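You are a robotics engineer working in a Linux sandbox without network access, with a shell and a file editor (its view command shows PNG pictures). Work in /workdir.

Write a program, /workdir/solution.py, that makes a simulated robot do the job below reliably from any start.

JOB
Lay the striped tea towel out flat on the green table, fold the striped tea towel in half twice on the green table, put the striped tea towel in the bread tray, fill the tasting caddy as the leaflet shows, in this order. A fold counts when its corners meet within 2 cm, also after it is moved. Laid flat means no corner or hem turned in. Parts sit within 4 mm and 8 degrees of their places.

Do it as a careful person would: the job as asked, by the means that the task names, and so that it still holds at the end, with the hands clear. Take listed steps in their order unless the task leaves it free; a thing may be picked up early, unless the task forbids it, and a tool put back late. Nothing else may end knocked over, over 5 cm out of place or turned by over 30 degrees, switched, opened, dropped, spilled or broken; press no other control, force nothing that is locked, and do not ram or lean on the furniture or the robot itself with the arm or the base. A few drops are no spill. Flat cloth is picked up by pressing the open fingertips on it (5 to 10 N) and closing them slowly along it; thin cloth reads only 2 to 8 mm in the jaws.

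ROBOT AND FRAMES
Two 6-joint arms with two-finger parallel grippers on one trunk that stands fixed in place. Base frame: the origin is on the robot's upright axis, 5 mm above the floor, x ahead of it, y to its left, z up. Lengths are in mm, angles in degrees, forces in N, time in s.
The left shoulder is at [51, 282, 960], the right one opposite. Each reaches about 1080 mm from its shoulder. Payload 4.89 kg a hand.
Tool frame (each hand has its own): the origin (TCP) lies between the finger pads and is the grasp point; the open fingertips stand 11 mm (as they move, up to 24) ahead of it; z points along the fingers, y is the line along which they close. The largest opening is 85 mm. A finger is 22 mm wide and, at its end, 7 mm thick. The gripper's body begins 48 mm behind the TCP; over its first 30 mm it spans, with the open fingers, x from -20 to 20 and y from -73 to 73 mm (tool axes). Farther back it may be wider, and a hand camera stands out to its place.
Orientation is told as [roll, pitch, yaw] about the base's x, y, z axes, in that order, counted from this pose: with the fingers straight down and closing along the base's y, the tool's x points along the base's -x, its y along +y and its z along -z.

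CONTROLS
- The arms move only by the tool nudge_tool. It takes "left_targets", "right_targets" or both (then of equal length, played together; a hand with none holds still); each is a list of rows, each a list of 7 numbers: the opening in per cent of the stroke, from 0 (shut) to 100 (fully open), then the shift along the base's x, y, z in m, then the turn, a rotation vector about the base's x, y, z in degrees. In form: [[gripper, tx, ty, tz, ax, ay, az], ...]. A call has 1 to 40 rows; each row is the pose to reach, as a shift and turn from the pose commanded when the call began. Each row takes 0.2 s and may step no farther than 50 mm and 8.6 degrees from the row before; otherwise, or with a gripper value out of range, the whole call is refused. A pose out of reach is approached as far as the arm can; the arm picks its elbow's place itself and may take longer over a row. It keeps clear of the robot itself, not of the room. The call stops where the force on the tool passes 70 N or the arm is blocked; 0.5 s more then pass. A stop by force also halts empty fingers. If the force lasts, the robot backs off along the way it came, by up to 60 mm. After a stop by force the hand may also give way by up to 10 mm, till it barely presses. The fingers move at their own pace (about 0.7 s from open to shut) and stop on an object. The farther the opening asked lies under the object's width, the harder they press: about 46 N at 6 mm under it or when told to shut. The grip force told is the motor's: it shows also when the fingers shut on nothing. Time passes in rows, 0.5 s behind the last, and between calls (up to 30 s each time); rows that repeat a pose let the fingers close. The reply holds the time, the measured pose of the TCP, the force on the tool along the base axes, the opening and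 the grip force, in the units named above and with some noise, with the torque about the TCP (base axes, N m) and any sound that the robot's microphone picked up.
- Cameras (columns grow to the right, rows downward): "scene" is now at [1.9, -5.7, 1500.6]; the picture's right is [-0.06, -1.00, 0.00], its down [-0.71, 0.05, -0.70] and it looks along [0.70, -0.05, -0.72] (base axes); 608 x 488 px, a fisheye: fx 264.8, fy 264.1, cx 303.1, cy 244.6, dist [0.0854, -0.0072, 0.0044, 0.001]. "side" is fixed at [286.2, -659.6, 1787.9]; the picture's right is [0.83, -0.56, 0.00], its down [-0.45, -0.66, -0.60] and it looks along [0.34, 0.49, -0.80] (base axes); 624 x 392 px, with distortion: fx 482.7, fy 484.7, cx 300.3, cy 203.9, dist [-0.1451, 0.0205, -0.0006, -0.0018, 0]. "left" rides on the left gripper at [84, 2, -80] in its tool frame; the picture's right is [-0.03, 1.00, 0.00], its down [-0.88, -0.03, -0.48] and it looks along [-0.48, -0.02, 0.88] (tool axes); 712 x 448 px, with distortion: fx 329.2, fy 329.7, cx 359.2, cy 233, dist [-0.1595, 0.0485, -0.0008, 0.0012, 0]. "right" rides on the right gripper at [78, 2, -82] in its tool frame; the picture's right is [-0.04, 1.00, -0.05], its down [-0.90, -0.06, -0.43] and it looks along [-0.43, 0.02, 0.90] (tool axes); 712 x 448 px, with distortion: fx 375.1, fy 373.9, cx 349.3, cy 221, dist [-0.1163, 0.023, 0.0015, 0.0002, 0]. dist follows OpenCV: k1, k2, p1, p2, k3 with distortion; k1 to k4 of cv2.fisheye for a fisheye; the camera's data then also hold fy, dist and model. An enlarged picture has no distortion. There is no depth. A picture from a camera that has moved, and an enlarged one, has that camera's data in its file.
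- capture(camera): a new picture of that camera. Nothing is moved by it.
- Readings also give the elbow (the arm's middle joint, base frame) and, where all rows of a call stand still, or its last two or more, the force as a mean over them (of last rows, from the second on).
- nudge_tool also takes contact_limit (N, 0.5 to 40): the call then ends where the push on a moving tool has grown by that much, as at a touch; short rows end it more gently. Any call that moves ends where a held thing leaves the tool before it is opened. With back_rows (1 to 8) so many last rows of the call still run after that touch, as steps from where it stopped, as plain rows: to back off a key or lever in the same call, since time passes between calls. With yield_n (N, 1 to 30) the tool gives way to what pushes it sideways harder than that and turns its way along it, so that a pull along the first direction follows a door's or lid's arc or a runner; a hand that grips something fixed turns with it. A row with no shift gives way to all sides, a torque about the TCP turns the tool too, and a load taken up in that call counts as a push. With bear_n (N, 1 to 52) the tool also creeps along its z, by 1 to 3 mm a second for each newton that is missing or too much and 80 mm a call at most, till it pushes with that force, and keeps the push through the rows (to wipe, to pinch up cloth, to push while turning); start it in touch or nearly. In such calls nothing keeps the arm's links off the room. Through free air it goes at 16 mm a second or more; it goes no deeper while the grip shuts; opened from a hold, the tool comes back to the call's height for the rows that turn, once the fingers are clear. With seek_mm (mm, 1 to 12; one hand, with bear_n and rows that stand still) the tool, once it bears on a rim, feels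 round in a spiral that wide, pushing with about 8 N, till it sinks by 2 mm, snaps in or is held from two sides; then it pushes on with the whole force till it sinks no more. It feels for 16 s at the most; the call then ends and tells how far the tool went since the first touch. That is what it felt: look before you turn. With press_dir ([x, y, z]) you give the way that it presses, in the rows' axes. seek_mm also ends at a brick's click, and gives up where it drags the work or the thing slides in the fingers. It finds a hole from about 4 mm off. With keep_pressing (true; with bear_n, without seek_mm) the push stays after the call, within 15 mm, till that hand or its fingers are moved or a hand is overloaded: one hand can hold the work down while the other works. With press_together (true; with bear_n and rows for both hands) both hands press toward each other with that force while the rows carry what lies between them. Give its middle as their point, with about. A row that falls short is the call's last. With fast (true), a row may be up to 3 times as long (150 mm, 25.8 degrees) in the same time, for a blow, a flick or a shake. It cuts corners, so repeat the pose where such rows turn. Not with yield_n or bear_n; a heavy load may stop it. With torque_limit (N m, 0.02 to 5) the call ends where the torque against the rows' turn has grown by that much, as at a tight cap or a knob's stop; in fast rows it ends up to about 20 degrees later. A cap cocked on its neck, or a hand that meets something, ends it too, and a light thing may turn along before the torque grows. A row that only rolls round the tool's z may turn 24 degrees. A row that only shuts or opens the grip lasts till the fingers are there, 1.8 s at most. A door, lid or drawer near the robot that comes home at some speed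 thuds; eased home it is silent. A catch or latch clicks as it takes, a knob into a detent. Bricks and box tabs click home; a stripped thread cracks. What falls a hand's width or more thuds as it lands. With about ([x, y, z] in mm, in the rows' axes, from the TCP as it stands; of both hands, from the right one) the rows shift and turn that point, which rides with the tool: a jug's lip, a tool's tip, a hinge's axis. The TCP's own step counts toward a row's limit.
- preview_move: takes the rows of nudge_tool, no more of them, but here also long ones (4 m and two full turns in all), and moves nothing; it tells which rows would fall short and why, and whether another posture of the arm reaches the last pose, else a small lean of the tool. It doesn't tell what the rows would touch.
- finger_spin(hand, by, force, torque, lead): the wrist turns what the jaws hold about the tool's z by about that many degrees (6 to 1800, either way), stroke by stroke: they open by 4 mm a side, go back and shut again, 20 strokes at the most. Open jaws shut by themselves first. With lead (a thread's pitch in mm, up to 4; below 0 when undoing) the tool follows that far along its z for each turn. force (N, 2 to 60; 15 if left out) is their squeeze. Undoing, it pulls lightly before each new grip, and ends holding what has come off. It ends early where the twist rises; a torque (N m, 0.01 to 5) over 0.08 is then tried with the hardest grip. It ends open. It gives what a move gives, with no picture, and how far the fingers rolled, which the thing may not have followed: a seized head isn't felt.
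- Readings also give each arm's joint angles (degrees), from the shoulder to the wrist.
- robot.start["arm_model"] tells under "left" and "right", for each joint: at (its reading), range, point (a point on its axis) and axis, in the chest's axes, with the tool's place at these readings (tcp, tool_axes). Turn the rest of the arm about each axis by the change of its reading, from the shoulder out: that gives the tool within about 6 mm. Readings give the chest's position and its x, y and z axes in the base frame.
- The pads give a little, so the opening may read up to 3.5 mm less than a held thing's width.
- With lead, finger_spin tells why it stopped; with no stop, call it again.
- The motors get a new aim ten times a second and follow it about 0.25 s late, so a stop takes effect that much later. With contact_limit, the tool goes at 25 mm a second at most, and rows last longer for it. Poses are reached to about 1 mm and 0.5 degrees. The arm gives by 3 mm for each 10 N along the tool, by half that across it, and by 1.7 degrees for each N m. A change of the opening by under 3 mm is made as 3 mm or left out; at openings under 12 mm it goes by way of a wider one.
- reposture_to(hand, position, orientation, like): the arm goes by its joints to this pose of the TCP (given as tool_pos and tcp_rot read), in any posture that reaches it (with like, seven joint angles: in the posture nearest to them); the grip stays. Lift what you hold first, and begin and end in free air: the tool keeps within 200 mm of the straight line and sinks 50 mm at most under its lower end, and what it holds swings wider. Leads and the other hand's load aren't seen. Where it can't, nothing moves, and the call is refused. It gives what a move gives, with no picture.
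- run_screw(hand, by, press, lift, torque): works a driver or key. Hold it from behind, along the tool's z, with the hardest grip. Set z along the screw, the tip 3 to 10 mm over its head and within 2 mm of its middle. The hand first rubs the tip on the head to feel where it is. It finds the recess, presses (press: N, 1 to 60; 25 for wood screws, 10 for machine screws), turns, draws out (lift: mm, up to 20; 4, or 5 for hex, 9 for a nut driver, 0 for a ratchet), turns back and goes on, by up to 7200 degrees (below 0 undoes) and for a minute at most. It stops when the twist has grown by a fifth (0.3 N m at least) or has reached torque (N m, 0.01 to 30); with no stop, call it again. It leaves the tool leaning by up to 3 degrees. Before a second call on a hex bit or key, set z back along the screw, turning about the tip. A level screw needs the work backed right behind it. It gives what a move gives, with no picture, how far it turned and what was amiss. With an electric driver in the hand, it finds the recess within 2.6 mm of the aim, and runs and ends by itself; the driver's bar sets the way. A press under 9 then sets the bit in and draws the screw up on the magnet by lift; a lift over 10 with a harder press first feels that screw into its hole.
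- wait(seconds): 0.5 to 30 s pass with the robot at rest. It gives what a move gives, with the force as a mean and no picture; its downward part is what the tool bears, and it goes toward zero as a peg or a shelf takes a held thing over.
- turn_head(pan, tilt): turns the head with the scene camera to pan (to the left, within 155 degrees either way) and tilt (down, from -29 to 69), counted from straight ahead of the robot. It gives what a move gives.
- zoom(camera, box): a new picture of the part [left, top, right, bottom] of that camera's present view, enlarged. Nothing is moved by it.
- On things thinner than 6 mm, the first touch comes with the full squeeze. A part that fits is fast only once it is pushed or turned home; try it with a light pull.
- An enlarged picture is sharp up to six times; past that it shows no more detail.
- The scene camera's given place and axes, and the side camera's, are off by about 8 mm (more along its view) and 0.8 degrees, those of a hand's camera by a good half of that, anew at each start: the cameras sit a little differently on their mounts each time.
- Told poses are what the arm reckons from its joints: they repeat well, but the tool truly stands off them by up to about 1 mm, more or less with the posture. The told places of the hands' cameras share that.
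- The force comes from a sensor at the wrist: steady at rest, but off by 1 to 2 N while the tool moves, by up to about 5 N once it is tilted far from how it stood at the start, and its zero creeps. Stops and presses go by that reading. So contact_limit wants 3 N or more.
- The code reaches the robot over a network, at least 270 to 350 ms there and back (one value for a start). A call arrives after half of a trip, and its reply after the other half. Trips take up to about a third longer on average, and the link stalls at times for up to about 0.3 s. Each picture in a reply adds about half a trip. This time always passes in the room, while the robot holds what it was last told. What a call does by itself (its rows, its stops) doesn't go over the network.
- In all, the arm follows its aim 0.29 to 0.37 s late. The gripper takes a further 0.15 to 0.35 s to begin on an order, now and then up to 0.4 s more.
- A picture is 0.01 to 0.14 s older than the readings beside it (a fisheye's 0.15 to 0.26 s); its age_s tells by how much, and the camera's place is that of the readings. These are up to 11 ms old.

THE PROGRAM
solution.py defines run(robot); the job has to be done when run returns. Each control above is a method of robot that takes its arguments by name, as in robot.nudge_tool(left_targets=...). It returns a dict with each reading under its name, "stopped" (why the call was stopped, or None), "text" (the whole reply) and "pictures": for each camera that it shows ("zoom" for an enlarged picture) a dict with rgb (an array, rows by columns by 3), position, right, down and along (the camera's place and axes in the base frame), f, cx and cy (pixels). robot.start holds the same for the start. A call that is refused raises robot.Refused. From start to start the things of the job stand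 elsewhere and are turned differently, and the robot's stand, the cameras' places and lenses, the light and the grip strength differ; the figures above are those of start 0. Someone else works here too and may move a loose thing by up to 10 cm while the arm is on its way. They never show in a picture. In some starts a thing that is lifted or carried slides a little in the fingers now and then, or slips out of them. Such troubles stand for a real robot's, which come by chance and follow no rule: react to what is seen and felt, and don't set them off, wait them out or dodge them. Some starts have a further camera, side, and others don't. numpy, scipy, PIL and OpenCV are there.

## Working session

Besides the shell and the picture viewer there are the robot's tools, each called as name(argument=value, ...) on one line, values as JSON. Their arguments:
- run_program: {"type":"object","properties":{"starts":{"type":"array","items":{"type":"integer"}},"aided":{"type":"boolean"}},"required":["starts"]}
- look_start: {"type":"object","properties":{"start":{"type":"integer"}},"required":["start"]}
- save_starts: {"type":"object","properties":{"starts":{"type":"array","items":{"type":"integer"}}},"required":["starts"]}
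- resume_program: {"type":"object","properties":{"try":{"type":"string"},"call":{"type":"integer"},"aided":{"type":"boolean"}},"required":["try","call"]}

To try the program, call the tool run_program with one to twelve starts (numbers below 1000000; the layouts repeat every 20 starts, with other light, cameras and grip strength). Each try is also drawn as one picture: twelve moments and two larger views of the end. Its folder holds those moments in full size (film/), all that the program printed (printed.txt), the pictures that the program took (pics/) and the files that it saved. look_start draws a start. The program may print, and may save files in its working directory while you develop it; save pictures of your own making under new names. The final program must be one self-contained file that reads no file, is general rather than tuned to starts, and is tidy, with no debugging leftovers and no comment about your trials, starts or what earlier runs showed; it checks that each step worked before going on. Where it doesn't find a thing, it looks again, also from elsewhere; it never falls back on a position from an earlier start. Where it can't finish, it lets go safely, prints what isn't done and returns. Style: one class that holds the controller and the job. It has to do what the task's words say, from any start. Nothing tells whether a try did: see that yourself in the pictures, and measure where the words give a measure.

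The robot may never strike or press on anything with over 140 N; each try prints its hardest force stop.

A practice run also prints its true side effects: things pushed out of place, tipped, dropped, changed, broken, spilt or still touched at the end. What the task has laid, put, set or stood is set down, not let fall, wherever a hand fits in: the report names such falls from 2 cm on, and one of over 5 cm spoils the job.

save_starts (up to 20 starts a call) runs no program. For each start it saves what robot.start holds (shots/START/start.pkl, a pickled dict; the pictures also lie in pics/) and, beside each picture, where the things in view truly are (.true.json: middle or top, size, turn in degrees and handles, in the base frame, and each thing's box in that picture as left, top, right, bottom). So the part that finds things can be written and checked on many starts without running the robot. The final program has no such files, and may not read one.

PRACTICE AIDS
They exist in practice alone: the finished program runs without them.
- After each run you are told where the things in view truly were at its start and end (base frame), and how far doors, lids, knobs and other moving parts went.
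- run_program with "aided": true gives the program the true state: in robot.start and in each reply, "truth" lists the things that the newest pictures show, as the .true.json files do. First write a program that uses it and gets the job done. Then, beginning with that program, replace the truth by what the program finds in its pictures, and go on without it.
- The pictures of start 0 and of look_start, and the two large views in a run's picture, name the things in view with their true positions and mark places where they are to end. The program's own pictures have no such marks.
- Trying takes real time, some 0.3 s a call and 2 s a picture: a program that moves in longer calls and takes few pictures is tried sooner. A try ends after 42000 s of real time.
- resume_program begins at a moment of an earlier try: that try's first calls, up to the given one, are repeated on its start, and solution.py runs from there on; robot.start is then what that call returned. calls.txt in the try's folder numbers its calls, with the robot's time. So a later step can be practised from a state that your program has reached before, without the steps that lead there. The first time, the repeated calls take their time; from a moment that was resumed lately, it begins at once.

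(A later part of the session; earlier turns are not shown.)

View /workdir/v/b.png

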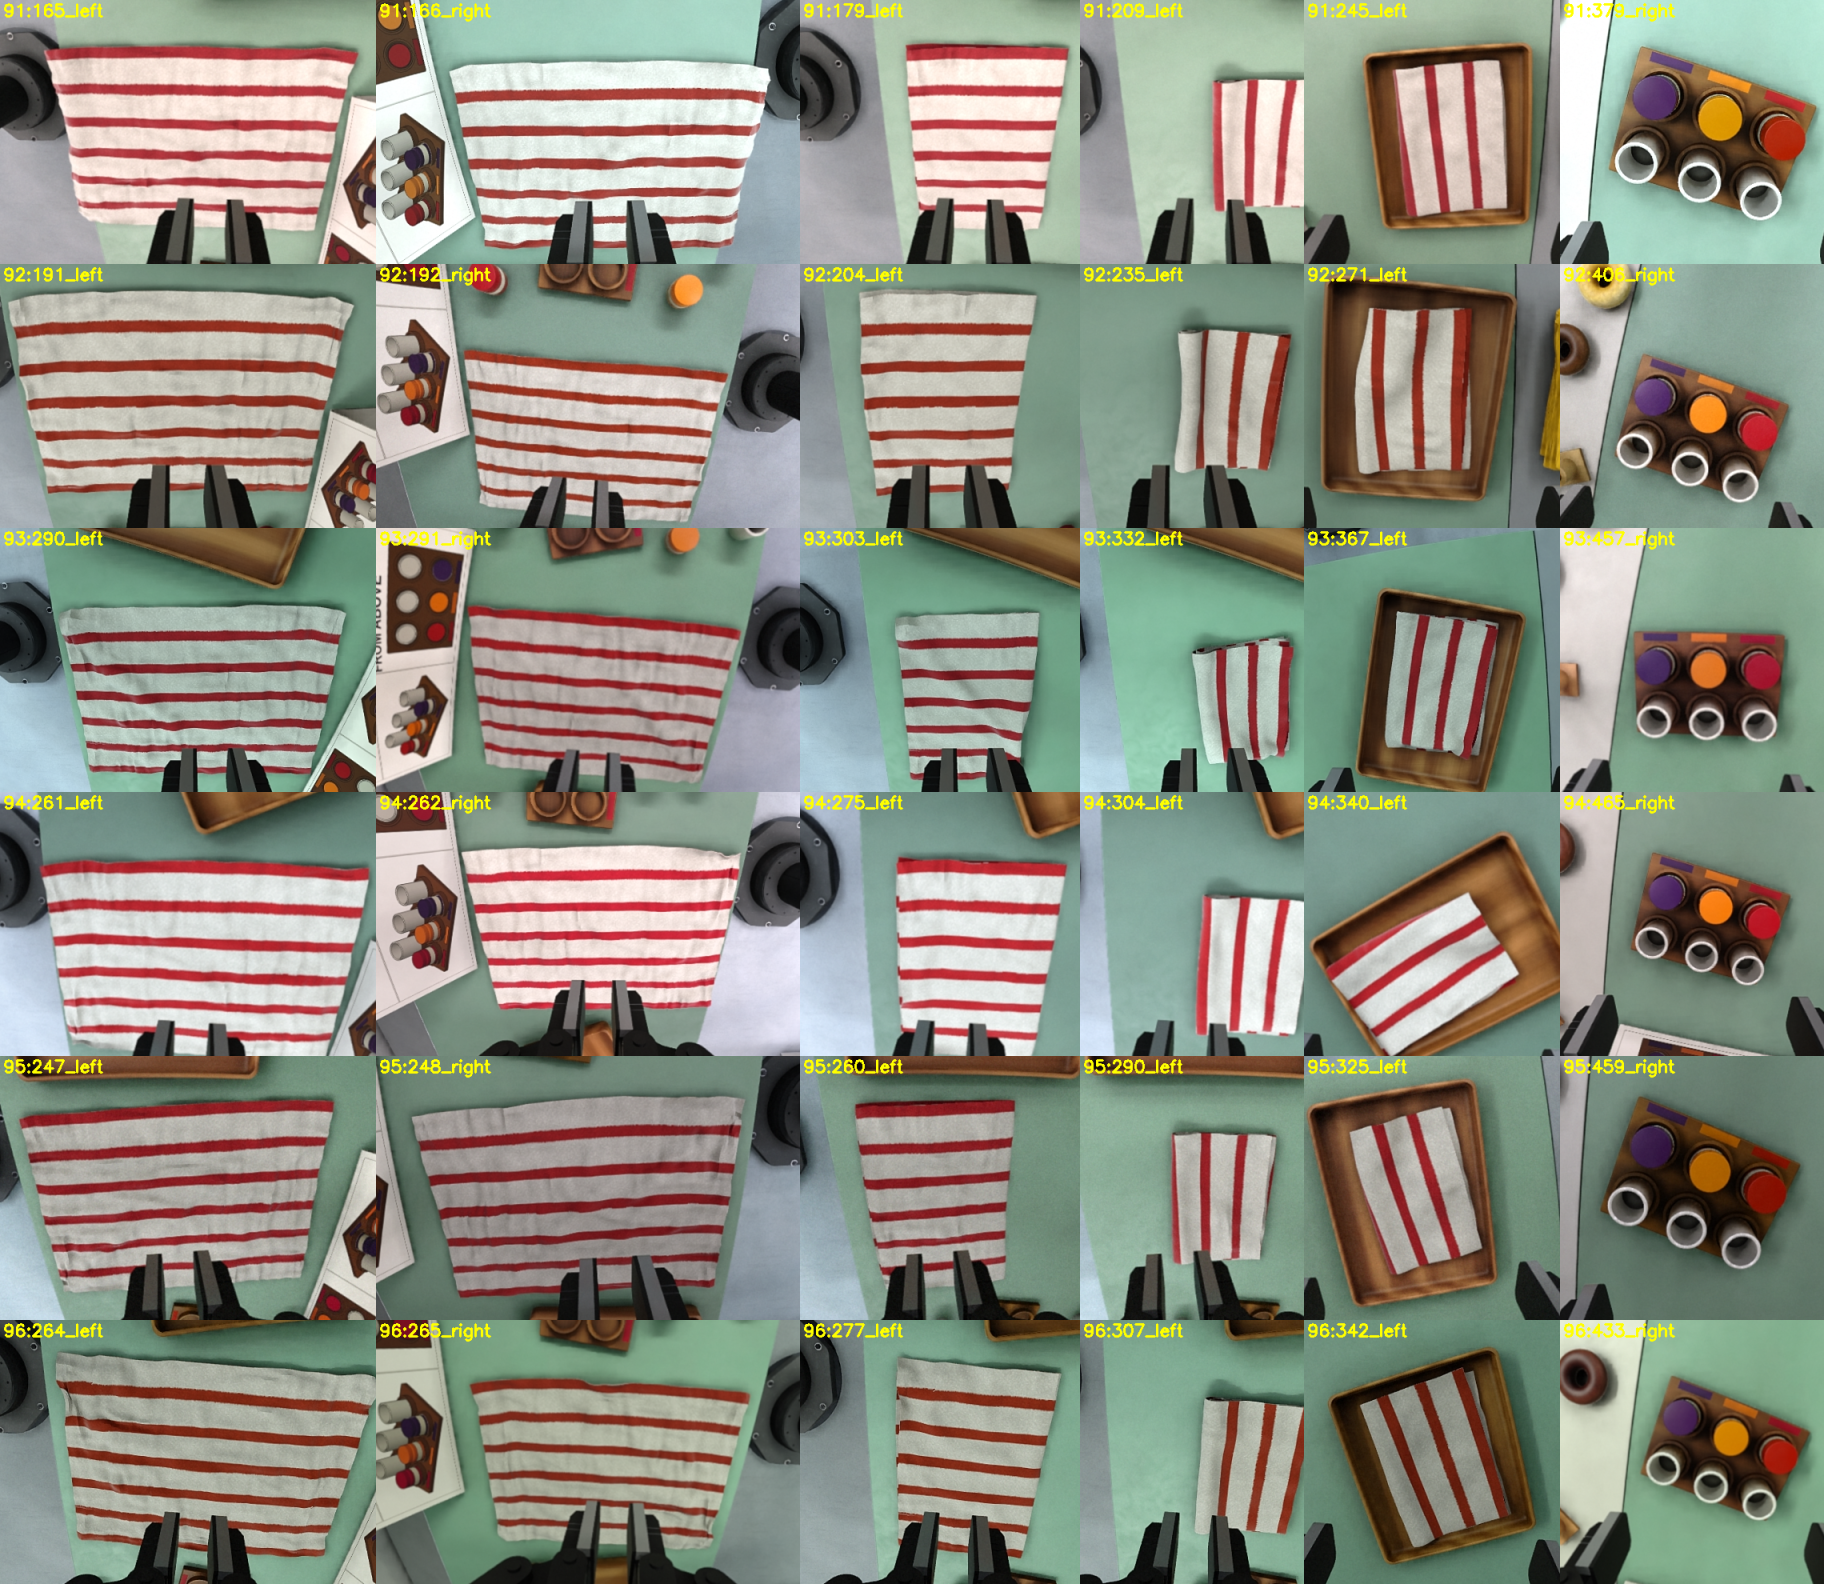

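View /workdir/v/a.png

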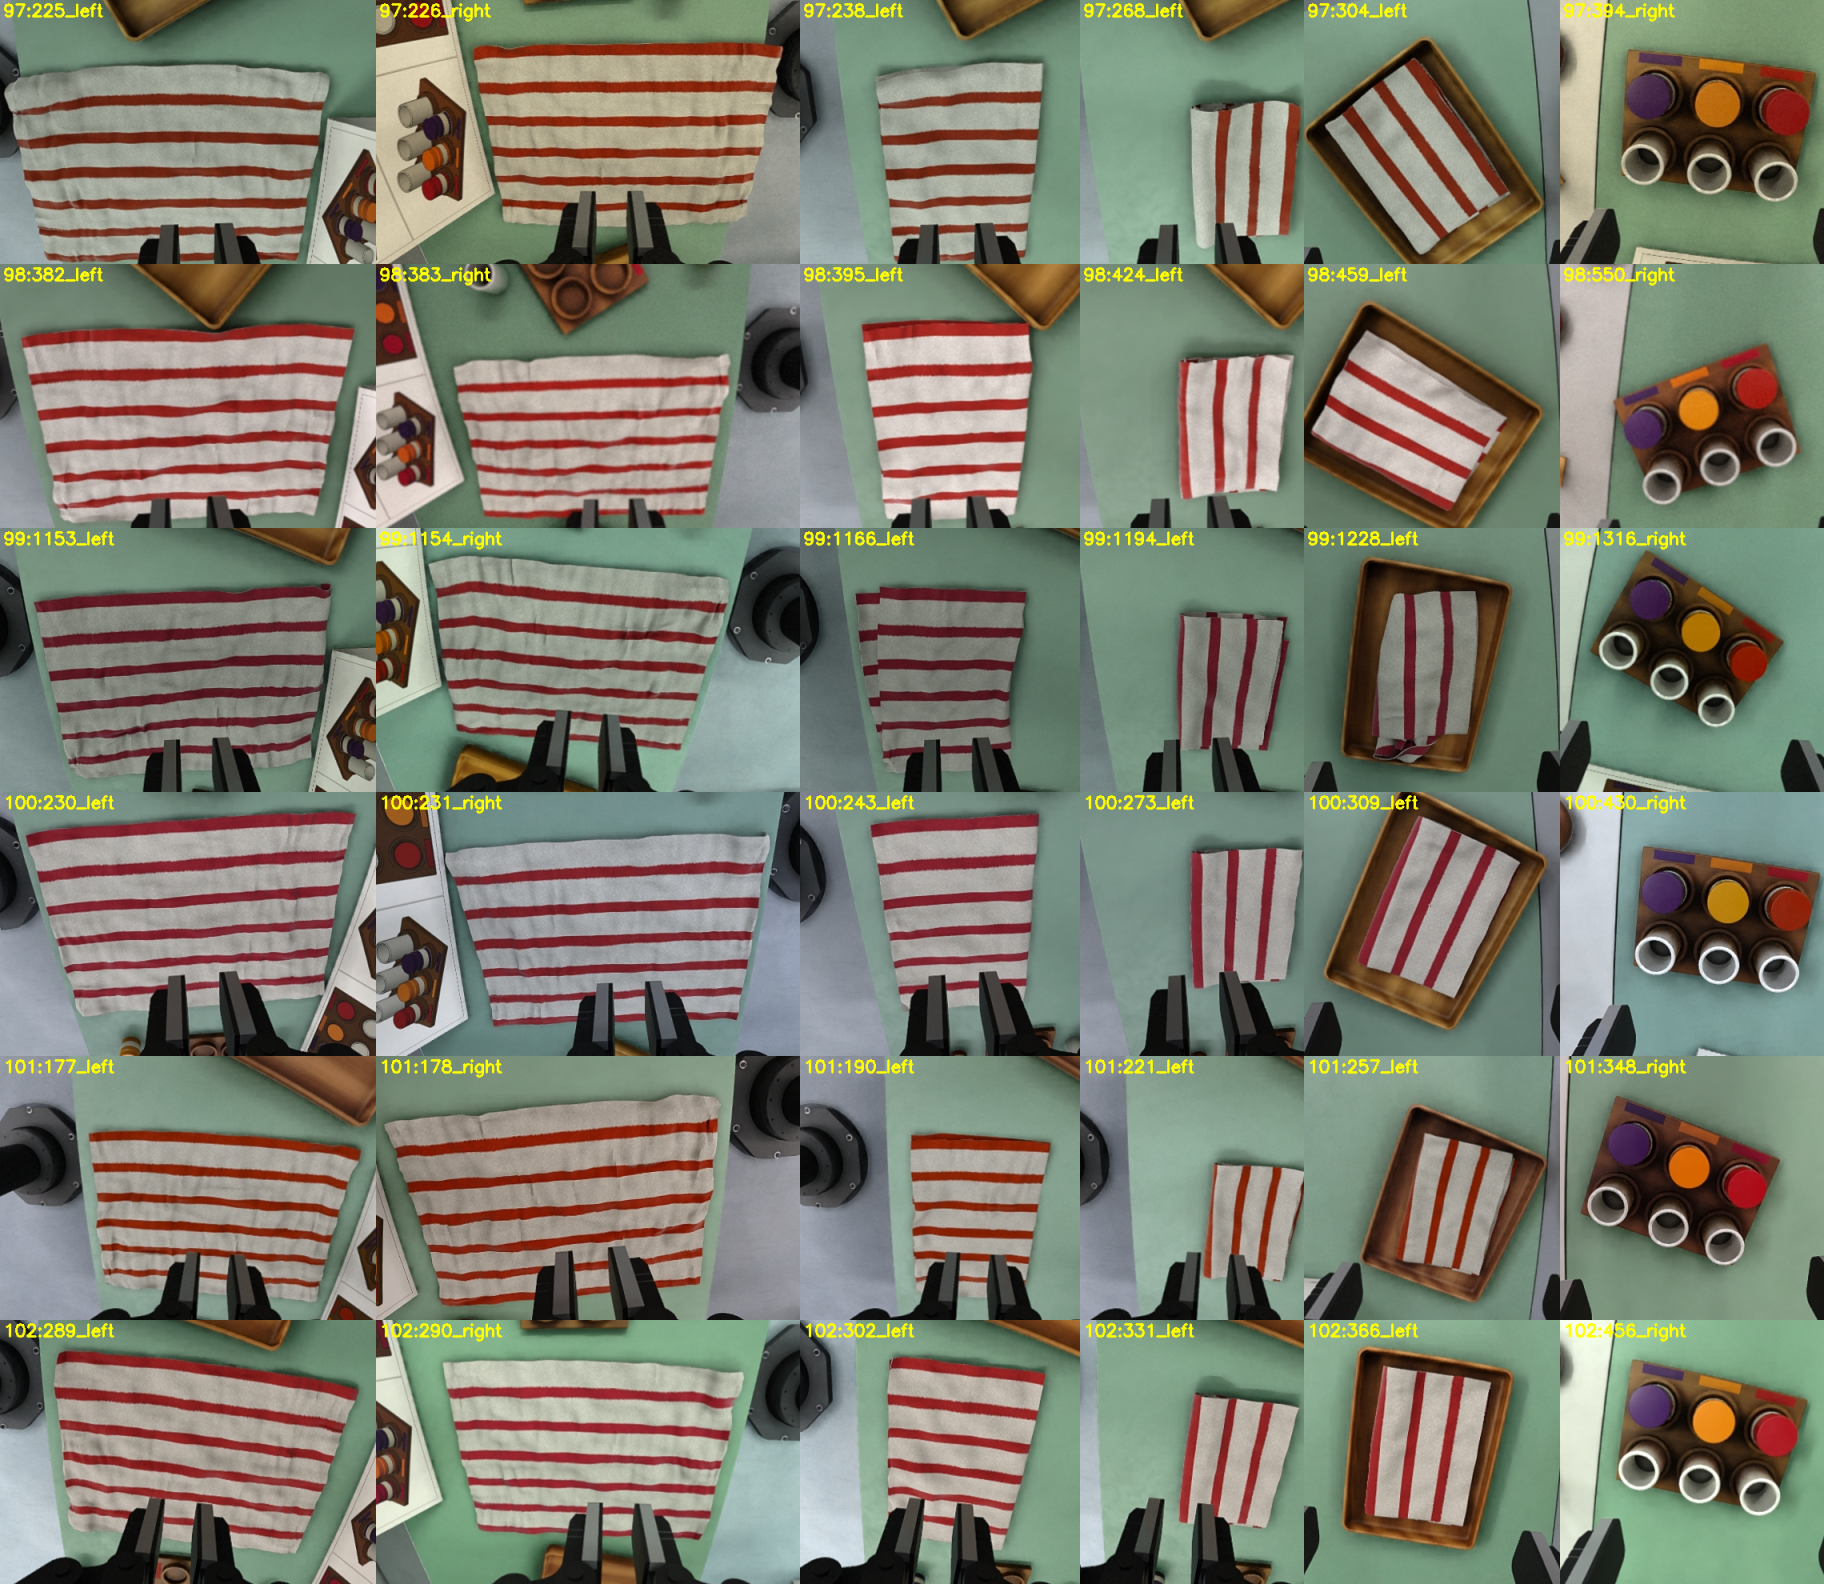

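```bash
cd /workdir && cat dj.py exp.py; cat src/n_survey.py; sed -n '636,660p' runs/066_start99/calls.txt
```

```text
"""dev subclass with logging"""
from core import *
from dev import *
def towel_img(j,t,C=None):
    P=grid(t['low'],t['low']+659.5); S=[sample(v,at(P,j.floor+NAP)) for v in t['views']]
    w=np.array([s[1]+1e-3 for s in S])[...,None]; im=((np.array([s[0] for s in S])*w).sum(0)/w.sum(0)).astype(np.uint8)
    im=np.ascontiguousarray(im)
    for p in (outline(t['mask']).astype(int)[::3] if t['mask'].any() else []): im[p[1],p[0]]=(255,255,0)
    for c in t['tips']:
        if c['likeness']>.25:
            q=(c['point']-t['low']).astype(int); cv2.line(im,tuple(q),tuple((q+30*heading(c['short'])).astype(int)),(255,0,255),1)
            cv2.putText(im,f"{c['likeness']*100:.0f}",tuple((q+-22*heading(c['inward'])+[-14,5]).astype(int)),0,.45,(0,0,0),1)
    if C is not None:
        for k,p in enumerate(C):
            q=(p[:2]-t['low']).astype(int); cv2.circle(im,tuple(q),3,(0,0,255),-1); cv2.putText(im,str(k),tuple(q+4),0,.45,(0,0,255),1)
    return im[110:550,50:560]
class J(TeaTable):
    nsee=0; ndbg=0; film=('taut',)
    def C(s): return np.array(s.robot.thing('towel')[0]['own_corners']) if s.robot.truth and s.robot.thing('towel') else None
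    def read_towel(s,*a,**k):
        t=super().read_towel(*a,**k); s.nsee+=1
        kind='top' if len(a[0])>1 else 'one' if a[0][0]['origin'][2]>s.floor+330 else 'close'
        cv2.imwrite(f'see{s.nsee:02d}_{kind}.png',towel_img(s,t,s.C())[...,::-1])
        pickle.dump(({'views':t['views']},s.C()),open(f'see{s.nsee:02d}.pkl','wb')); save(s,f'see{s.nsee:02d}')
        s.robot.log('TC',kind,tc(s) if s.C() is not None else None,s.C() is not None and [s.robot.thing('towel')[0][k] for k in('lies_open','top_z')])
        return t
    limit=4500
    def see_towel(s,*a):
        if time.time()-s.robot.t0>s.limit and s.done==0: raise Trouble('dev time limit')
        return super().see_towel(*a)
    def debug(s,name,*a):
        s.robot.log('DBG',name,short(a))
        if name not in s.film: return
        s.nsee+=1
        if not hasattr(s,'sv'): s.sv=make_view(s.robot.capture(camera='scene')['pictures']['scene']); s.sv['rgb']=s.sv['rgb'][:1,:1]
        m=np.mean([s.pose(h)[0] for h in s.holders() or HANDS],0)
        p=project(s.sv,at(m,(m[2]+s.floor)/2)); b=(np.r_[p-75,p+75]).astype(int).tolist()
        cv2.imwrite(f'see{s.nsee:02d}_{name}.png',s.robot.zoom(camera='scene',box=b)['pictures']['zoom']['rgb'][...,::-1])
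        if s.C() is not None: s.robot.log('TC',name,tc(s))
trace(TeaTable,'inspect','locate','plan_righting','grasp','carry_part','survey','pinch','take_tip','fetch_corner','trail','unfurl','lay_out','take_overhang','shift_tray','see_things','is_spread','put_in_tray','fill_caddy','slide','rub','sweep','square','halve')

def resume(robot,run,name,call,cls=None):
    r=Rec(robot); j=(cls or J)(r); keep={k:getattr(j,k) for k in('state','aim','opening')}
    restore(j,run,name,False); j.__dict__.update(keep); r.n+=call; j.nsee=0
    j.opening={h:0.0 if j.gap(h)<10 else j.gap(h) for h in HANDS}
    return r,j

def variant():
    for k in range(20):
        try: os.mkdir(f'/workdir/var/{k}'); print('variant',k); return k
        except FileExistsError: pass
def tc(j):
    C=j.C(); return np.c_[j.on_table(C),C[:,2]-j.floor].round().astype(int).tolist()

def whole(robot):
    r=Rec(robot); j=J(r)
    try: j.work()
    finally: r.log('END done',j.done); save(j,'end')
from dj import *
def tools(j):
    way=heading(j.ahead)
    def H(h,d,z,span,lean=0,yaw=None): return np.array([*j.spot(d,j.bed+SIDE[h]*span/2),z,j.hold(h)[3] if yaw is None else j.ahead+yaw*SIDE[h],*lean*way])
    def go(*S,**o): return j.lead({h:[H(h,*s) for s in S] for h in HANDS},**o)
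    return go
def snap(j,name,hands=HANDS):
    for h in hands:
        j.nsee+=1; cv2.imwrite(f'see{j.nsee:02d}_{name}{h[0]}.png',j.robot.capture(camera=h)['pictures'][h]['rgb'][100:,130:580,::-1])
    if j.C() is not None: j.robot.log('TC',name,tc(j))
def fold(j,starts,ends,inset=8.,side=30.,tilt=45.,beyond=0.,drop=10.,pics=True):
    ways=[unit(e-s) for s,e in zip(starts,ends)]
    holds=take(j,starts,ways,inset,side)
    tracks={}
    for (hand,hold),end,other,way in zip(holds.items(),ends,ends[::-1],ways):
        goal=np.array([*end+(beyond-inset)*way+side*unit(other-end),drop,hold[3],*-tilt*way])
        narrow=np.r_[10*unit(other-end),0,0,0,0]
        rise=dist(goal[:2],hold[:2])*np.eye(6)[2]
        tracks[hand]=[hold+share*(goal-hold)+height*rise+narrow*(share<1) for share,height in ((0.06,0.08),(0.5,0.47),(0.92,0.08),(1,0))]
    j.lead({h:tracks[h][:2] for h in HANDS},speed=90); j.debug('up')
    j.lead({h:tracks[h][2:] for h in HANDS},speed=90,settle=1); j.debug('down')
    if pics: snap(j,'down',['left'])
    j.let_go(HANDS)
    return True

def take(j,starts,ways,inset,side,turnby=0):
    spots=[(s+inset*w+side*unit(o-s),bearing(w)+turnby) for s,o,w in zip(starts,starts[::-1],ways)]
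    holds=j.plan_pinch(spots,strict=3); j.robot.log('HOLDS',short(holds))
    j.hover(holds); j.pinch(holds); j.robot.log('NOTE gaps',[j.gap(h) for h in holds])
    for h,w in zip(holds,ways):
        if not j.has_cloth(h):
            holds[h][:2]+=6*w; j.pinch({h:holds[h]}); j.robot.log('NOTE again',h,j.gap(h))
    assert len(j.holders())==2
    return holds
def jaws(j,name,h):
    p,R=j.pose(h); j.nsee+=1
    if not hasattr(j,'jawpx'): j.jawpx={}
    if h not in j.jawpx: j.jawpx[h]=project(j.look(h),p+20*R[:,2])
    c=j.jawpx[h]; b=np.r_[c-[130,120],c+[130,100]].astype(int).tolist()
    cv2.imwrite(f'see{j.nsee:02d}_{name}{h[0]}.png',j.robot.zoom(camera=h,box=b)['pictures']['zoom']['rgb'][::-1,::-1,::-1])
    j.robot.log('TC',name,h,j.gap(h),j.state[h+'_gripper_force'],tc(j) if j.C() is not None else None)
def call_of(run,name): return pickle.load(open(f'/workdir/runs/{run}/state_{name}.pkl','rb'))['ncall']
def scoop(j,tips,d=28.,op=40.,strict=3,hands=HANDS):
    """tips: [(point, inward bearing)]"""
    spots=[(p+(d-op/2)*heading(b),b+90) for p,b in tips]
    if len(tips)==2: spots=[(s,y if heading(y)@(o[0]-s)>0 else y+180) for (s,y),o in zip(spots,spots[::-1])]
    holds=j.plan_pinch(spots,hands,strict=strict); j.robot.log('HOLDS',short(holds))
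    j.hover(holds)
    j.move({h:[j.waypoint(holds[h]+[0,0,z,0,0,0],op) for z in (50,14)] for h in holds},speed=120)
    rows={h:[(*j.aim[h],op)]*6+[(j.aim[h][0]+at(heading(b),0)*op/2*s,j.aim[h][1],op*(1-o)) for s,o in ((0,.2),(.2,.4),(.4,.6),(.6,1),(.85,1),(1,1),(1,1))] for h,(p,b) in zip(holds,tips)}
    j.play(rows,bear_n=7,press_dir=[0,0,-1]); j.robot.log('NOTE gaps',[j.gap(h) for h in holds],[short(j.hold(h)) for h in holds])
    return {h:j.hold(h) for h in holds}
def release(j,outs,op=22.,sweep=38.):
    j.move({h:[(None,None,op)] for h in outs},settle=1)
    j.lead({h:[j.hold(h)+[*sweep*o,6,0,0,0],j.hold(h)+[*(sweep+5)*o,80,0,0,0]] for h,o in outs.items()},speed=70)
def fold2(j,starts,ends,alpha=45.,d=28.,tilt=20.,drop=8.,beyond=0.,side=18.):
    ways=[unit(e-s) for s,e in zip(starts,ends)]; hems=[unit(o-s) for s,o in zip(starts,starts[::-1])]
    c,s_=heading(alpha); off=side*(1-alpha/45)
    holds=scoop(j,[(s+off*u,bearing(c*w+s_*u)) for s,w,u in zip(starts,ways,hems)],d)
    j.robot.capture(camera='left'); j.robot.log('TC scooped',tc(j))
    assert len(j.holders())==2
    tracks={}; outs={}
    for (hand,hold),end,other,w,u in zip(holds.items(),ends,ends[::-1],ways,hems):
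        u2=unit(other-end); outs[hand]=c*w-s_*u2
        yaw=hold[3]+wrap(bearing(outs[hand])-bearing(c*w+s_*u))
        goal=np.array([*end+beyond*w+off*u2-(d-4)*outs[hand],drop,yaw,*-tilt*w])
        narrow=np.r_[4*u2,0,0,0,0]; rise=dist(goal[:2],hold[:2])*np.eye(6)[2]
        tracks[hand]=[hold+share*(goal-hold)+height*rise+narrow*(share<1) for share,height in ((0.06,0.08),(0.5,0.48),(0.92,0.08),(1,0))]
    j.lead({h:tracks[h][:2] for h in HANDS},speed=90); j.debug('up')
    j.lead({h:tracks[h][2:] for h in HANDS},speed=90,settle=1)
    for h in HANDS: jaws(j,'down',h)
    release(j,outs)
def shift_tray(j,v):
    mid,ang,l,w=j.tray; u=unit(v); q=placed(u,0.,-ang); t=1/np.max(abs(q)/(np.array([l,w])/2))
    R=attitude(j.ahead)
    j.swing('left',j.fingertips(mid+(t-55)*u,16,R,0.0))
    j.move({'left':[j.fingertips(mid+(t-24)*u+v,16,R,0.0)]},speed=50,settle=2); j.robot.log('NOTE tray',j.force('left'))
    j.move({'left':[j.fingertips(mid+(t-34)*u+v,130,R,0.0)]})
    j.tray=(mid+v,ang,l,w)
def halve(j,a,b,hang,depth,inset=22.):
    u=unit(b-a); spots=[(a+inset*u,bearing(u)),(b-inset*u,bearing(-u))]; span=dist(a,b)-2*inset
    holds=j.plan_pinch(spots,strict=3); j.robot.log('HOLDS',short(holds))
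    j.hover(holds); j.pinch(holds); j.robot.log('NOTE gaps',[j.gap(h) for h in holds])
    for k in range(2):
      for h,w in zip(holds,(u,-u)):
        if not j.has_cloth(h):
            jaws(j,'miss',h); holds[h][:2]+=4*w; j.pinch({h:holds[h]}); j.robot.log('NOTE again',h,j.gap(h))
    assert len(j.holders())==2
    for h in HANDS: jaws(j,'pinch',h)
    span=dist(*(holds[h][:2] for h in HANDS))
    mid=(a+b)/2; line=bearing(holds['left'][:2]-holds['right'][:2]); spin=wrap(j.ahead+90-line)
    def H(h,m,z,s): return np.array([*m+SIDE[h]*span/2*heading(line+s*spin),z,holds[h][3]+s*spin,0,0])
    def go(*S,**o): j.lead({h:[H(h,*s) for s in S] for h in HANDS},**o)
    go((mid,hang+50,0),speed=80,settle=1); j.debug('up')
    out=j.spot(-45,j.bed)
    go(*[(mid+s*(out-mid),hang+50,s) for s in (.25,.5,.75,1)],(out,70,1),speed=110,settle=2)
    go((j.spot(40,j.bed),45,1),(j.spot(depth-30,j.bed),25,1),(j.spot(depth,j.bed),6,1),speed=90,settle=1); j.debug('laid')
    j.let_go(HANDS,26.)
def poise(j,places,z=12):
    """shut fingers over places"""
    j.move({h:[(None,None,0.0)] for h in places})
    H={h:np.array([*p,z,j.hold(h)[3],0,0]) for h,p in places.items()}
    j.lead({h:[raised(j.hold(h),max(0,60-j.hold(h)[2])),raised(H[h],50),H[h]] for h in H},speed=180)
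def rub(j,shifts,N=5,n=4,**o):
    j.play({h:[(j.aim[h][0]+at(v,0)*s,j.aim[h][1],0.0) for s in [0]*6+list(np.linspace(0,1,n+1))+[1]] for h,v in shifts.items()},bear_n=N,press_dir=[0,0,-1],**o)
def lift(j,hands=HANDS): j.move({h:[(j.aim[h][0]+50*UP,None,None)] for h in hands},speed=120)
def measure(j,depth=210):
    t=j.see_towel(depth); Q=j.corners_of(t); cr=Q[0]+Q[3]-Q[1]-Q[2]; w=Q[2]+Q[3]-Q[0]-Q[1]
    j.robot.log('NOTE quad',j.on_table(Q).round().tolist(),'L,W',round(np.hypot(*w)/2),round(np.hypot(*cr)/2),'shear',round(wrap(bearing(w)+90-bearing(cr),180),1))
    return t,Q
def closeup(j,h,p,yaw,name,height=170,back=15,off=45,size=55):
    j.swing(h,j.vantage(h,p,yaw,height,back,off),settle=1)
    v=j.look(h,at(p+size*ring(8),j.floor+5)); j.nsee+=1
    cv2.imwrite(f'see{j.nsee:02d}_{name}.png',v['rgb'][::-1,::-1,::-1]); j.robot.log('TC',name,tc(j)); return v
def scoop2(j,tips,d=30.,op=46.,hands=HANDS,N=8):
    spots=[(p+(d-op/2)*heading(b),b+90) for p,b in tips]
    if len(tips)==2: spots=[(s,y if heading(y)@(o[0]-s)>0 else y+180) for (s,y),o in zip(spots,spots[::-1])]
    holds=j.plan_pinch(spots,hands,strict=3); j.robot.log('HOLDS',short(holds))
    j.hover(holds)
    j.move({h:[j.waypoint(holds[h]+[0,0,z,0,0,0],op) for z in (50,18)] for h in holds},speed=120)
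    rows={h:[(*j.aim[h],op)]*7+[(j.aim[h][0]+at(heading(b),0)*(op-6)/2*s,j.aim[h][1],op*(1-o)) for s,o in ((.17,.15),(.35,.3),(.52,.45),(.7,.6),(1,1),(1,1),(1,1))] for h,(p,b) in zip(holds,tips)}
    j.play(rows,bear_n=N,press_dir=[0,0,-1]); j.debug('scooped')
    return {h:j.hold(h) for h in holds}
def sweep(j,Q,k,lift=7.0,far=82,hold=0):
    c=Q[k]; hand='left' if k in(0,3) else 'right'; hem=unit(Q[k^1]-c); side=unit(Q[3-k]-c); way=-unit(hem+side)
    places={hand:c-70*way,OTHER[hand]:c+190*hem+70*side}
    j.move({hand:[(None,None,0.0)],OTHER[hand]:[(None,None,24.0)]})
    H={h:np.array([*p,13,j.hold(h)[3],0,0]) for h,p in places.items()}
    j.lead({h:[raised(H[h],50),H[h]] for h in H},speed=180)
    j.move({h:[(None,None,None)] for h in HANDS},settle=7,bear_n=9,press_dir=[0,0,-1])
    H={h:j.hold(h) for h in HANDS}; j.robot.log('NOTE',short(H))
    j.lead({hand:[raised(H[hand],lift),H[hand]+[*far*way,lift,0,0,0]],OTHER[hand]:[raised(H[OTHER[hand]],-2.5)]*2},speed=40,settle=1)
    if hold:
        j.move({hand:[(None,None,None)]},settle=6,bear_n=15,press_dir=[0,0,-1],keep_pressing=True); j.robot.wait(seconds=hold); j.robot.capture(camera=hand); j.robot.log('TC pressed',tc(j))
    j.move({h:[(j.aim[h][0]+40*UP,None,None),(j.aim[h][0]+60*UP,None,14.)] for h in HANDS},speed=120)

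    # ------------------------------------------------------------ the table

    def tinted(self, view):
        """Add the table's shade, as this picture renders it, to a view."""
        image, seen = sample(view, at(self.cells[::3, ::3], self.floor))
        seen &= self.top[::3, ::3] & (image.max(axis=-1) > 45)
        return {**view, "table": table_shade(image[seen] if seen.sum() > 20 else view["rgb"])}

    def find_table(self, view):
        """The green top as a mask over the map's cells, and its near edge, from a view of all of it."""
        image, seen = sample(view, at(self.cells, self.floor))
        image = cv2.GaussianBlur(image, (0, 0), 1.5)
        shade = shades(image)
        seen = shrink(seen, 4) & (shade[..., 2] < np.median(shade[seen][:, 2]) + 0.05)
        tint = shade - table_shade(image[seen])
        pieces = blobs(shrink(seen & (np.hypot(tint[..., 1], tint[..., 2]) < 0.065) & (tint[..., 0] > -0.35), 3), 9000)
        if not pieces:
            return False
        box = cv2.boxPoints(cv2.minAreaRect(np.vstack([outline(grow(piece, 3)) for piece in pieces])))
        self.top = cv2.fillConvexPoly(np.zeros(seen.shape, np.uint8), box.astype(np.int32), 1) > 0
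        corners = self.cells[0, 0] + CELL * box
        right, left = sorted(sorted(corners, key=lambda p: p[0])[:2], key=lambda p: p[1])
        self.edge, self.ahead, self.breadth = (left + right) / 2, bearing(left - right) - 90, dist(left, right)
        return self.breadth > 500

    def spot(self, depth, left):
        """The point that lies so far behind the table's near edge and to the left of its middle."""
        return placed([depth, left], self.edge, self.ahead)

    def on_table(self, points):
        """The inverse of spot."""
        return placed(np.asarray(points)[..., :2] - self.edge, 0.0, -self.ahead)

    def cell_of(self, points):
        """Index of the map's cells at some points."""
        index = np.rint((np.asarray(points)[..., :2] - self.cells[0, 0]) / CELL).astype(int)
        index = np.clip(index, 0, np.array(self.top.shape[::-1]) - 1)
        return index[..., 1], index[..., 0]

    def vantage(self, hand, target, yaw, height, back=0.0, off=12.0):
        """A waypoint whose camera, at a height, sees a target so many degrees off the vertical."""
        while True:
            axes = attitude(yaw, -back, yaw)
            camera = at(target - height * np.tan(np.radians(off)) * heading(yaw), self.floor + height)
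            position = camera - axes @ self.arm[hand]["camera"] + 12 * UP
            if self.slack(hand, position, axes) > 8:
                return position, axes, 85.0
            if abs(wrap(yaw - self.outward(hand, target))) < 50 and back > -20:
                back, off = back - 3, off + 2
            else:
                target = target - 10 * heading(self.outward(hand, target))

    def survey(self):
        """Find the table, calibrate the hands' cameras over it and map what stands on it."""
        self.travel({hand: self.rest(hand) for hand in HANDS})
        for pan, tilt in ((0, 42), (8, 36), (-8, 48)):
            self.robot.turn_head(pan=pan, tilt=tilt)
            if self.find_table(self.look("scene", at([(520, 700), (520, -640), (1300, 0)], self.floor))):
                break
        else:
            raise Trouble("the green table was not found")
        side = self.breadth / 2
        tour = [((200, 150, 0, 400, 5), (200, 150 - side, 0, 400, 5)),
                ((270, 60, -90, 380, 5), (270, 100 - side, 90, 360, 0)),
                ((300, 180, -45, 300, -10), (130, 160 - side, 20, 300, 0)),
                ((280, side - 190, 70, 400, 5), (280, 170 - side, -80, 360, 0)),
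                ((370, 170, 0, 340, 8), (390, 160 - side, 0, 320, 8)),
                ((270, side - 180, -90, 400, 8), (270, 260 - side, 80, 360, 5))]
        shots, stances = [], []
        for stop in tour:
            self.travel({hand: self.vantage(hand, self.spot(depth, left), self.ahead + yaw, height, back)
                         for hand, (depth, left, yaw, height, back) in zip(HANDS, stop)}, settle=2)
            shots += [(hand, self.robot.capture(camera=hand)["pictures"][hand]) for hand in HANDS]
            stances += [self.stance()] * 2
        mounts, marks = calibrate(shots, self.floor)
        if len(marks) < 50:
            raise Trouble("the cameras show too little to be calibrated")
        self.mount.update(mounts)
        self.floor = np.percentile(marks[:, 2], 4) - 0.5
        self.map_table([self.tinted(self.unmasked(*shot, stance)) for shot, stance in zip(shots, stances)])

    def bare_cells(self, views, points, height=0.0):
        """Where any of the views sees the bare table, and where any of them sees at all."""
        bare, covered = np.zeros((2, *points.shape[:2]), bool)
        for view in views:
            image, seen = sample(view, at(points, self.floor + height), cv2.GaussianBlur(view["rgb"], (0, 0), 0.7))
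            bare |= seen & is_table(shades(image) - view["table"])
            covered |= seen
        return bare, covered

    def map_table(self, views):
        """Fix the table's edges, the leaflet, the tray, the caddy and the parts from calibrated views."""
        over = [view for view in views if self.on_table(view["origin"])[0] > 70]
        bare = blobs(grow(shrink(self.bare_cells(over, self.cells)[0] & grow(self.top, 25), 3), 3))[0]
        depth, left = self.on_table(self.cells[bare]).T
        strips = np.arange(left.min() + 30, left.max() - 30, 20)
        front = [self.spot(depth[abs(left - s) < 10].min(), s) for s in strips]
        dx, dy, *point = cv2.fitLine(np.float32(front), cv2.DIST_L1, 0, 0.01, 0.001)[:, 0].astype(float)
        self.edge, self.ahead = np.array(point), wrap(bearing([dx, dy]) - 90, 180)
        depth, left = self.on_table(self.cells[bare]).T
        far, (right_end, left_end) = np.percentile(depth, 99.8), np.percentile(left, [0.2, 99.8])
        self.edge, self.breadth = self.spot(0, (left_end + right_end) / 2), left_end - right_end
        depth, left = np.moveaxis(self.on_table(self.cells), -1, 0)
        self.top = (depth > 0) & (depth < far) & (abs(left) < self.breadth / 2)
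        self.map_leaflet(self.top & ~self.bare_cells(views, self.cells)[0], depth > far - 60)
        self.touch_table(bare)
        if not self.note_things(views):
            self.see_things()

    def caddies(self, views, low, high):
        """Where some views show the caddy, leaving out its pictures on the leaflet."""
        return [fit for view in views for fit in find_caddies(view, self.floor, low, high)
                if self.top[self.cell_of(fit[:2])] and not self.leaflet[self.cell_of(fit[:2])]]

    def note_things(self, views):
        """Note where the views show the caddy, the tray and the parts; tell whether all of them are known."""
        low, high = self.cells[self.top].min(axis=0) - 60, self.cells[self.top].max(axis=0) + 60
        caddies = self.caddies(views, low, high)
        trays = [t for t in (find_tray(view, self.floor, low, high) for view in views) if t is not None]
        if not caddies or not trays:
            return False
        if self.caddy is None:
            self.scale = float(np.median([caddy[3] for caddy in caddies]))
        self.caddy = min(caddies, key=lambda c: sum(dist(c[:2], other[:2]) for other in caddies))
        self.tray = min(trays, key=lambda t: sum(dist(t[0], other[0]) for other in trays))
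        self.note_parts(views, low, high)
        return len(self.parts) == len(SOCKETS)

    def see_things(self):
        """Look at both ends of the table, from as many sides as it takes to find all the things again."""
        views, side = [], self.breadth / 2
        for depth, yaw, height in ((260, 85, 400), (230, 0, 400), (370, 60, 360), (130, 30, 360), (280, -80, 360)):
            self.travel({hand: self.vantage(hand, self.spot(depth, SIDE[hand] * (side - 150)),
                                            self.ahead - SIDE[hand] * yaw, height, 8, 10) for hand in HANDS}, settle=2)
            views += [self.look(hand) for hand in HANDS]
            if len(views) > 2 and self.note_things(views):
                break
        if self.caddy is None:
            raise Trouble("the caddy or the tray was not found")
        self.note_fallen(views)

    def things_moved(self, views):
        """Whether the views show bare table where the tray, the caddy or a part is thought to stand."""
        bare = self.bare_cells(views, self.cells)[0]
        return (any(bare[shrink(ground, 3)].mean() > 0.04 for ground in (self.covers(*self.tray), self.under_caddy()))
                or any(self.is_gone(part, views) for part in self.parts))

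    def is_gone(self, part, views):
        """Whether the views show the table where a part's foot and its top should be."""
        return all(self.bare_cells(views, part["place"] + radius * self.scale * ring(24)[None], height)[0].mean() > 0.8
                   for radius, height in ((9, 0.0), (15.5, PART_HEIGHT[part["kind"]] * self.scale)))

    def map_leaflet(self, taken, rear):
        """The height of the leaflet, which leans back from its foot at the rear of the table."""
        self.leaflet = np.zeros(taken.shape)
        for piece in blobs(shrink(taken | ~self.top, 16) & self.top, 1500):
            if (piece & rear).sum() > 1000:
                depth, left = self.on_table(self.cells[grow(piece, 16) & self.top]).T
                strips = np.arange(left.min() + 40, left.max() - 40, 10)
                foot = np.float32([(s, depth[abs(left - s) < 5].min()) for s in strips])
                dx, dy, x, y = cv2.fitLine(foot, cv2.DIST_L1, 0, 0.01, 0.001)[:, 0]
                depth, left = np.moveaxis(self.on_table(self.cells), -1, 0)
                behind = depth - y - (left - x) * dy / dx
                self.leaflet = np.clip(12 + 2.2 * behind, 0, 320) * (behind > 0) * grow(piece, 24)
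                return

    def touch_table(self, bare):
        """Feel the table's height with shut fingers, at a bare place."""
        room = ndimage.distance_transform_edt(bare & self.top)
        room[np.linalg.norm(self.cells - self.arm["left"]["base"][:2], axis=-1) > 860] = 0
        place = self.cells[np.unravel_index(room.argmax(), room.shape)]
        self.travel({"left": self.fingertips(place, 12, attitude(), 0.0), "right": self.rest("right")}, settle=2)
        idle = self.force("left")[2]
        if not self.move({"left": [self.fingertips(place, -10, attitude(), 0.0)]}, speed=8, contact_limit=4):
            self.floor = self.pose("left")[0][2] - tip_reach(0) + 0.05 * (self.force("left")[2] - idle)
        self.travel({"left": self.rest("left")})

    def sightings(self, views, low, high):
        """The parts that some views show standing on the green table or in the caddy, the clearest first."""
        groups, feet = [], SOCKET_FLOOR * self.scale * self.under_caddy()
        for view in views:
            for kind, place, clarity in find_parts(view, self.floor, low, high, self.scale):
                if self.top[self.cell_of(place)] and not self.leaflet[self.cell_of(place)]:
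                    sight = view["origin"] - at(place, self.floor + PART_HEIGHT[kind] * self.scale)
                    place = place + feet[self.cell_of(place)] * sight[:2] / sight[2]
                    group = next((g for g in groups if g[0][0] == kind and dist(g[0][1], place) < 8), None)
                    if group is None:
                        groups.append([(kind, place, clarity)])
                    else:
                        group.append((kind, place, clarity))
        parts = []
        for group in sorted(groups, key=lambda g: -sum(clarity ** 6 for _, _, clarity in g)):
            place = np.median([place for _, place, _ in group], axis=0)
            if max(clarity for _, _, clarity in group) > 0.8 and all(dist(place, p["place"]) > 33 for p in parts):
                parts.append({"kind": group[0][0], "place": place, "foot": feet[self.cell_of(place)], "fallen": False})
        return parts

    def note_parts(self, views, low, high):
        """Bring the list of parts up to date with what the views show."""
        kept = [part for part in self.parts if not self.is_gone(part, views)]
        parts = [part for part in kept if part["fallen"]]
        for part in self.sightings(views, low, high) + kept:
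            if all(dist(part["place"], other["place"]) > 30 for other in parts):
                parts.append(part)
        self.parts = [part for kind, count in PART_COUNT.items() for part in [p for p in parts if p["kind"] == kind][:count]]

    def covers(self, middle, angle, length, width):
        """The map's cells under a rectangle."""
        return np.all(abs(placed(self.cells - middle, 0.0, -angle)) < [length / 2, width / 2], axis=-1)

    def relief(self, parts, tray=True):
        """Heights of what stands on the table; the neighbouring tables count as full."""
        depth, left = np.moveaxis(self.on_table(self.cells), -1, 0)
        beside = abs(left) - self.breadth / 2
        heights = np.maximum(self.leaflet, (beside > 15) * np.where(depth > 190, 170.0, 33.0 * (depth > 0)))
        if tray:
            heights[self.covers(*self.tray)] = TRAY_HEIGHT + 4
            heights[shrink(self.covers(*self.tray), 13 / CELL)] = TRAY_FLOOR
        heights[self.under_caddy()] = 25
        for part in parts:
            heights[np.linalg.norm(self.cells - part["place"], axis=-1) < 18.5 * self.scale] = 54 + part["foot"]
        return heights

    def room_map(self, heights):
        """For each of the LEVELS, the distance from each cell to anything that reaches above that level."""
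        return np.array([CELL * cv2.distanceTransform((heights <= level).astype(np.uint8), cv2.DIST_L2, 5)
                         .clip(0, 400) for level in LEVELS])

    def clearance(self, room, balls):
        """The least sideways distance from some balls to what stands around them."""
        bottom = balls[:, 2] - 0.75 * balls[:, 3] - self.floor
        level = np.clip(np.searchsorted(LEVELS, bottom) - 1, 0, len(LEVELS) - 1)
        return float((room[(level, *self.cell_of(balls))] - balls[:, 3]).min())

    def under_caddy(self):
        return self.covers(self.caddy[:2], self.caddy[2], 177 * self.scale, 130 * self.scale)
636 1836.3 s nudge_tool
637 1839.5 s nudge_tool
638 1839.8 s capture
639 1840.3 s capture
640 1842.4 s nudge_tool
641 1845.7 s nudge_tool
642 1854.7 s nudge_tool
643 1856.8 s nudge_tool
644 1860.1 s nudge_tool
645 1862.2 s nudge_tool
646 1863.7 s nudge_tool
647 1865.5 s nudge_tool
648 1868.2 s nudge_tool
649 1874.9 s nudge_tool
650 1884.1 s nudge_tool
651 1885.4 s nudge_tool
652 1886.9 s nudge_tool
653 1889.4 s nudge_tool
654 1892.3 s nudge_tool
655 1892.6 s capture
656 1893.2 s capture
657 1898.2 s nudge_tool
658 1901.1 s nudge_tool
659 1903.4 s nudge_tool
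660 1907.3 s nudge_tool
```

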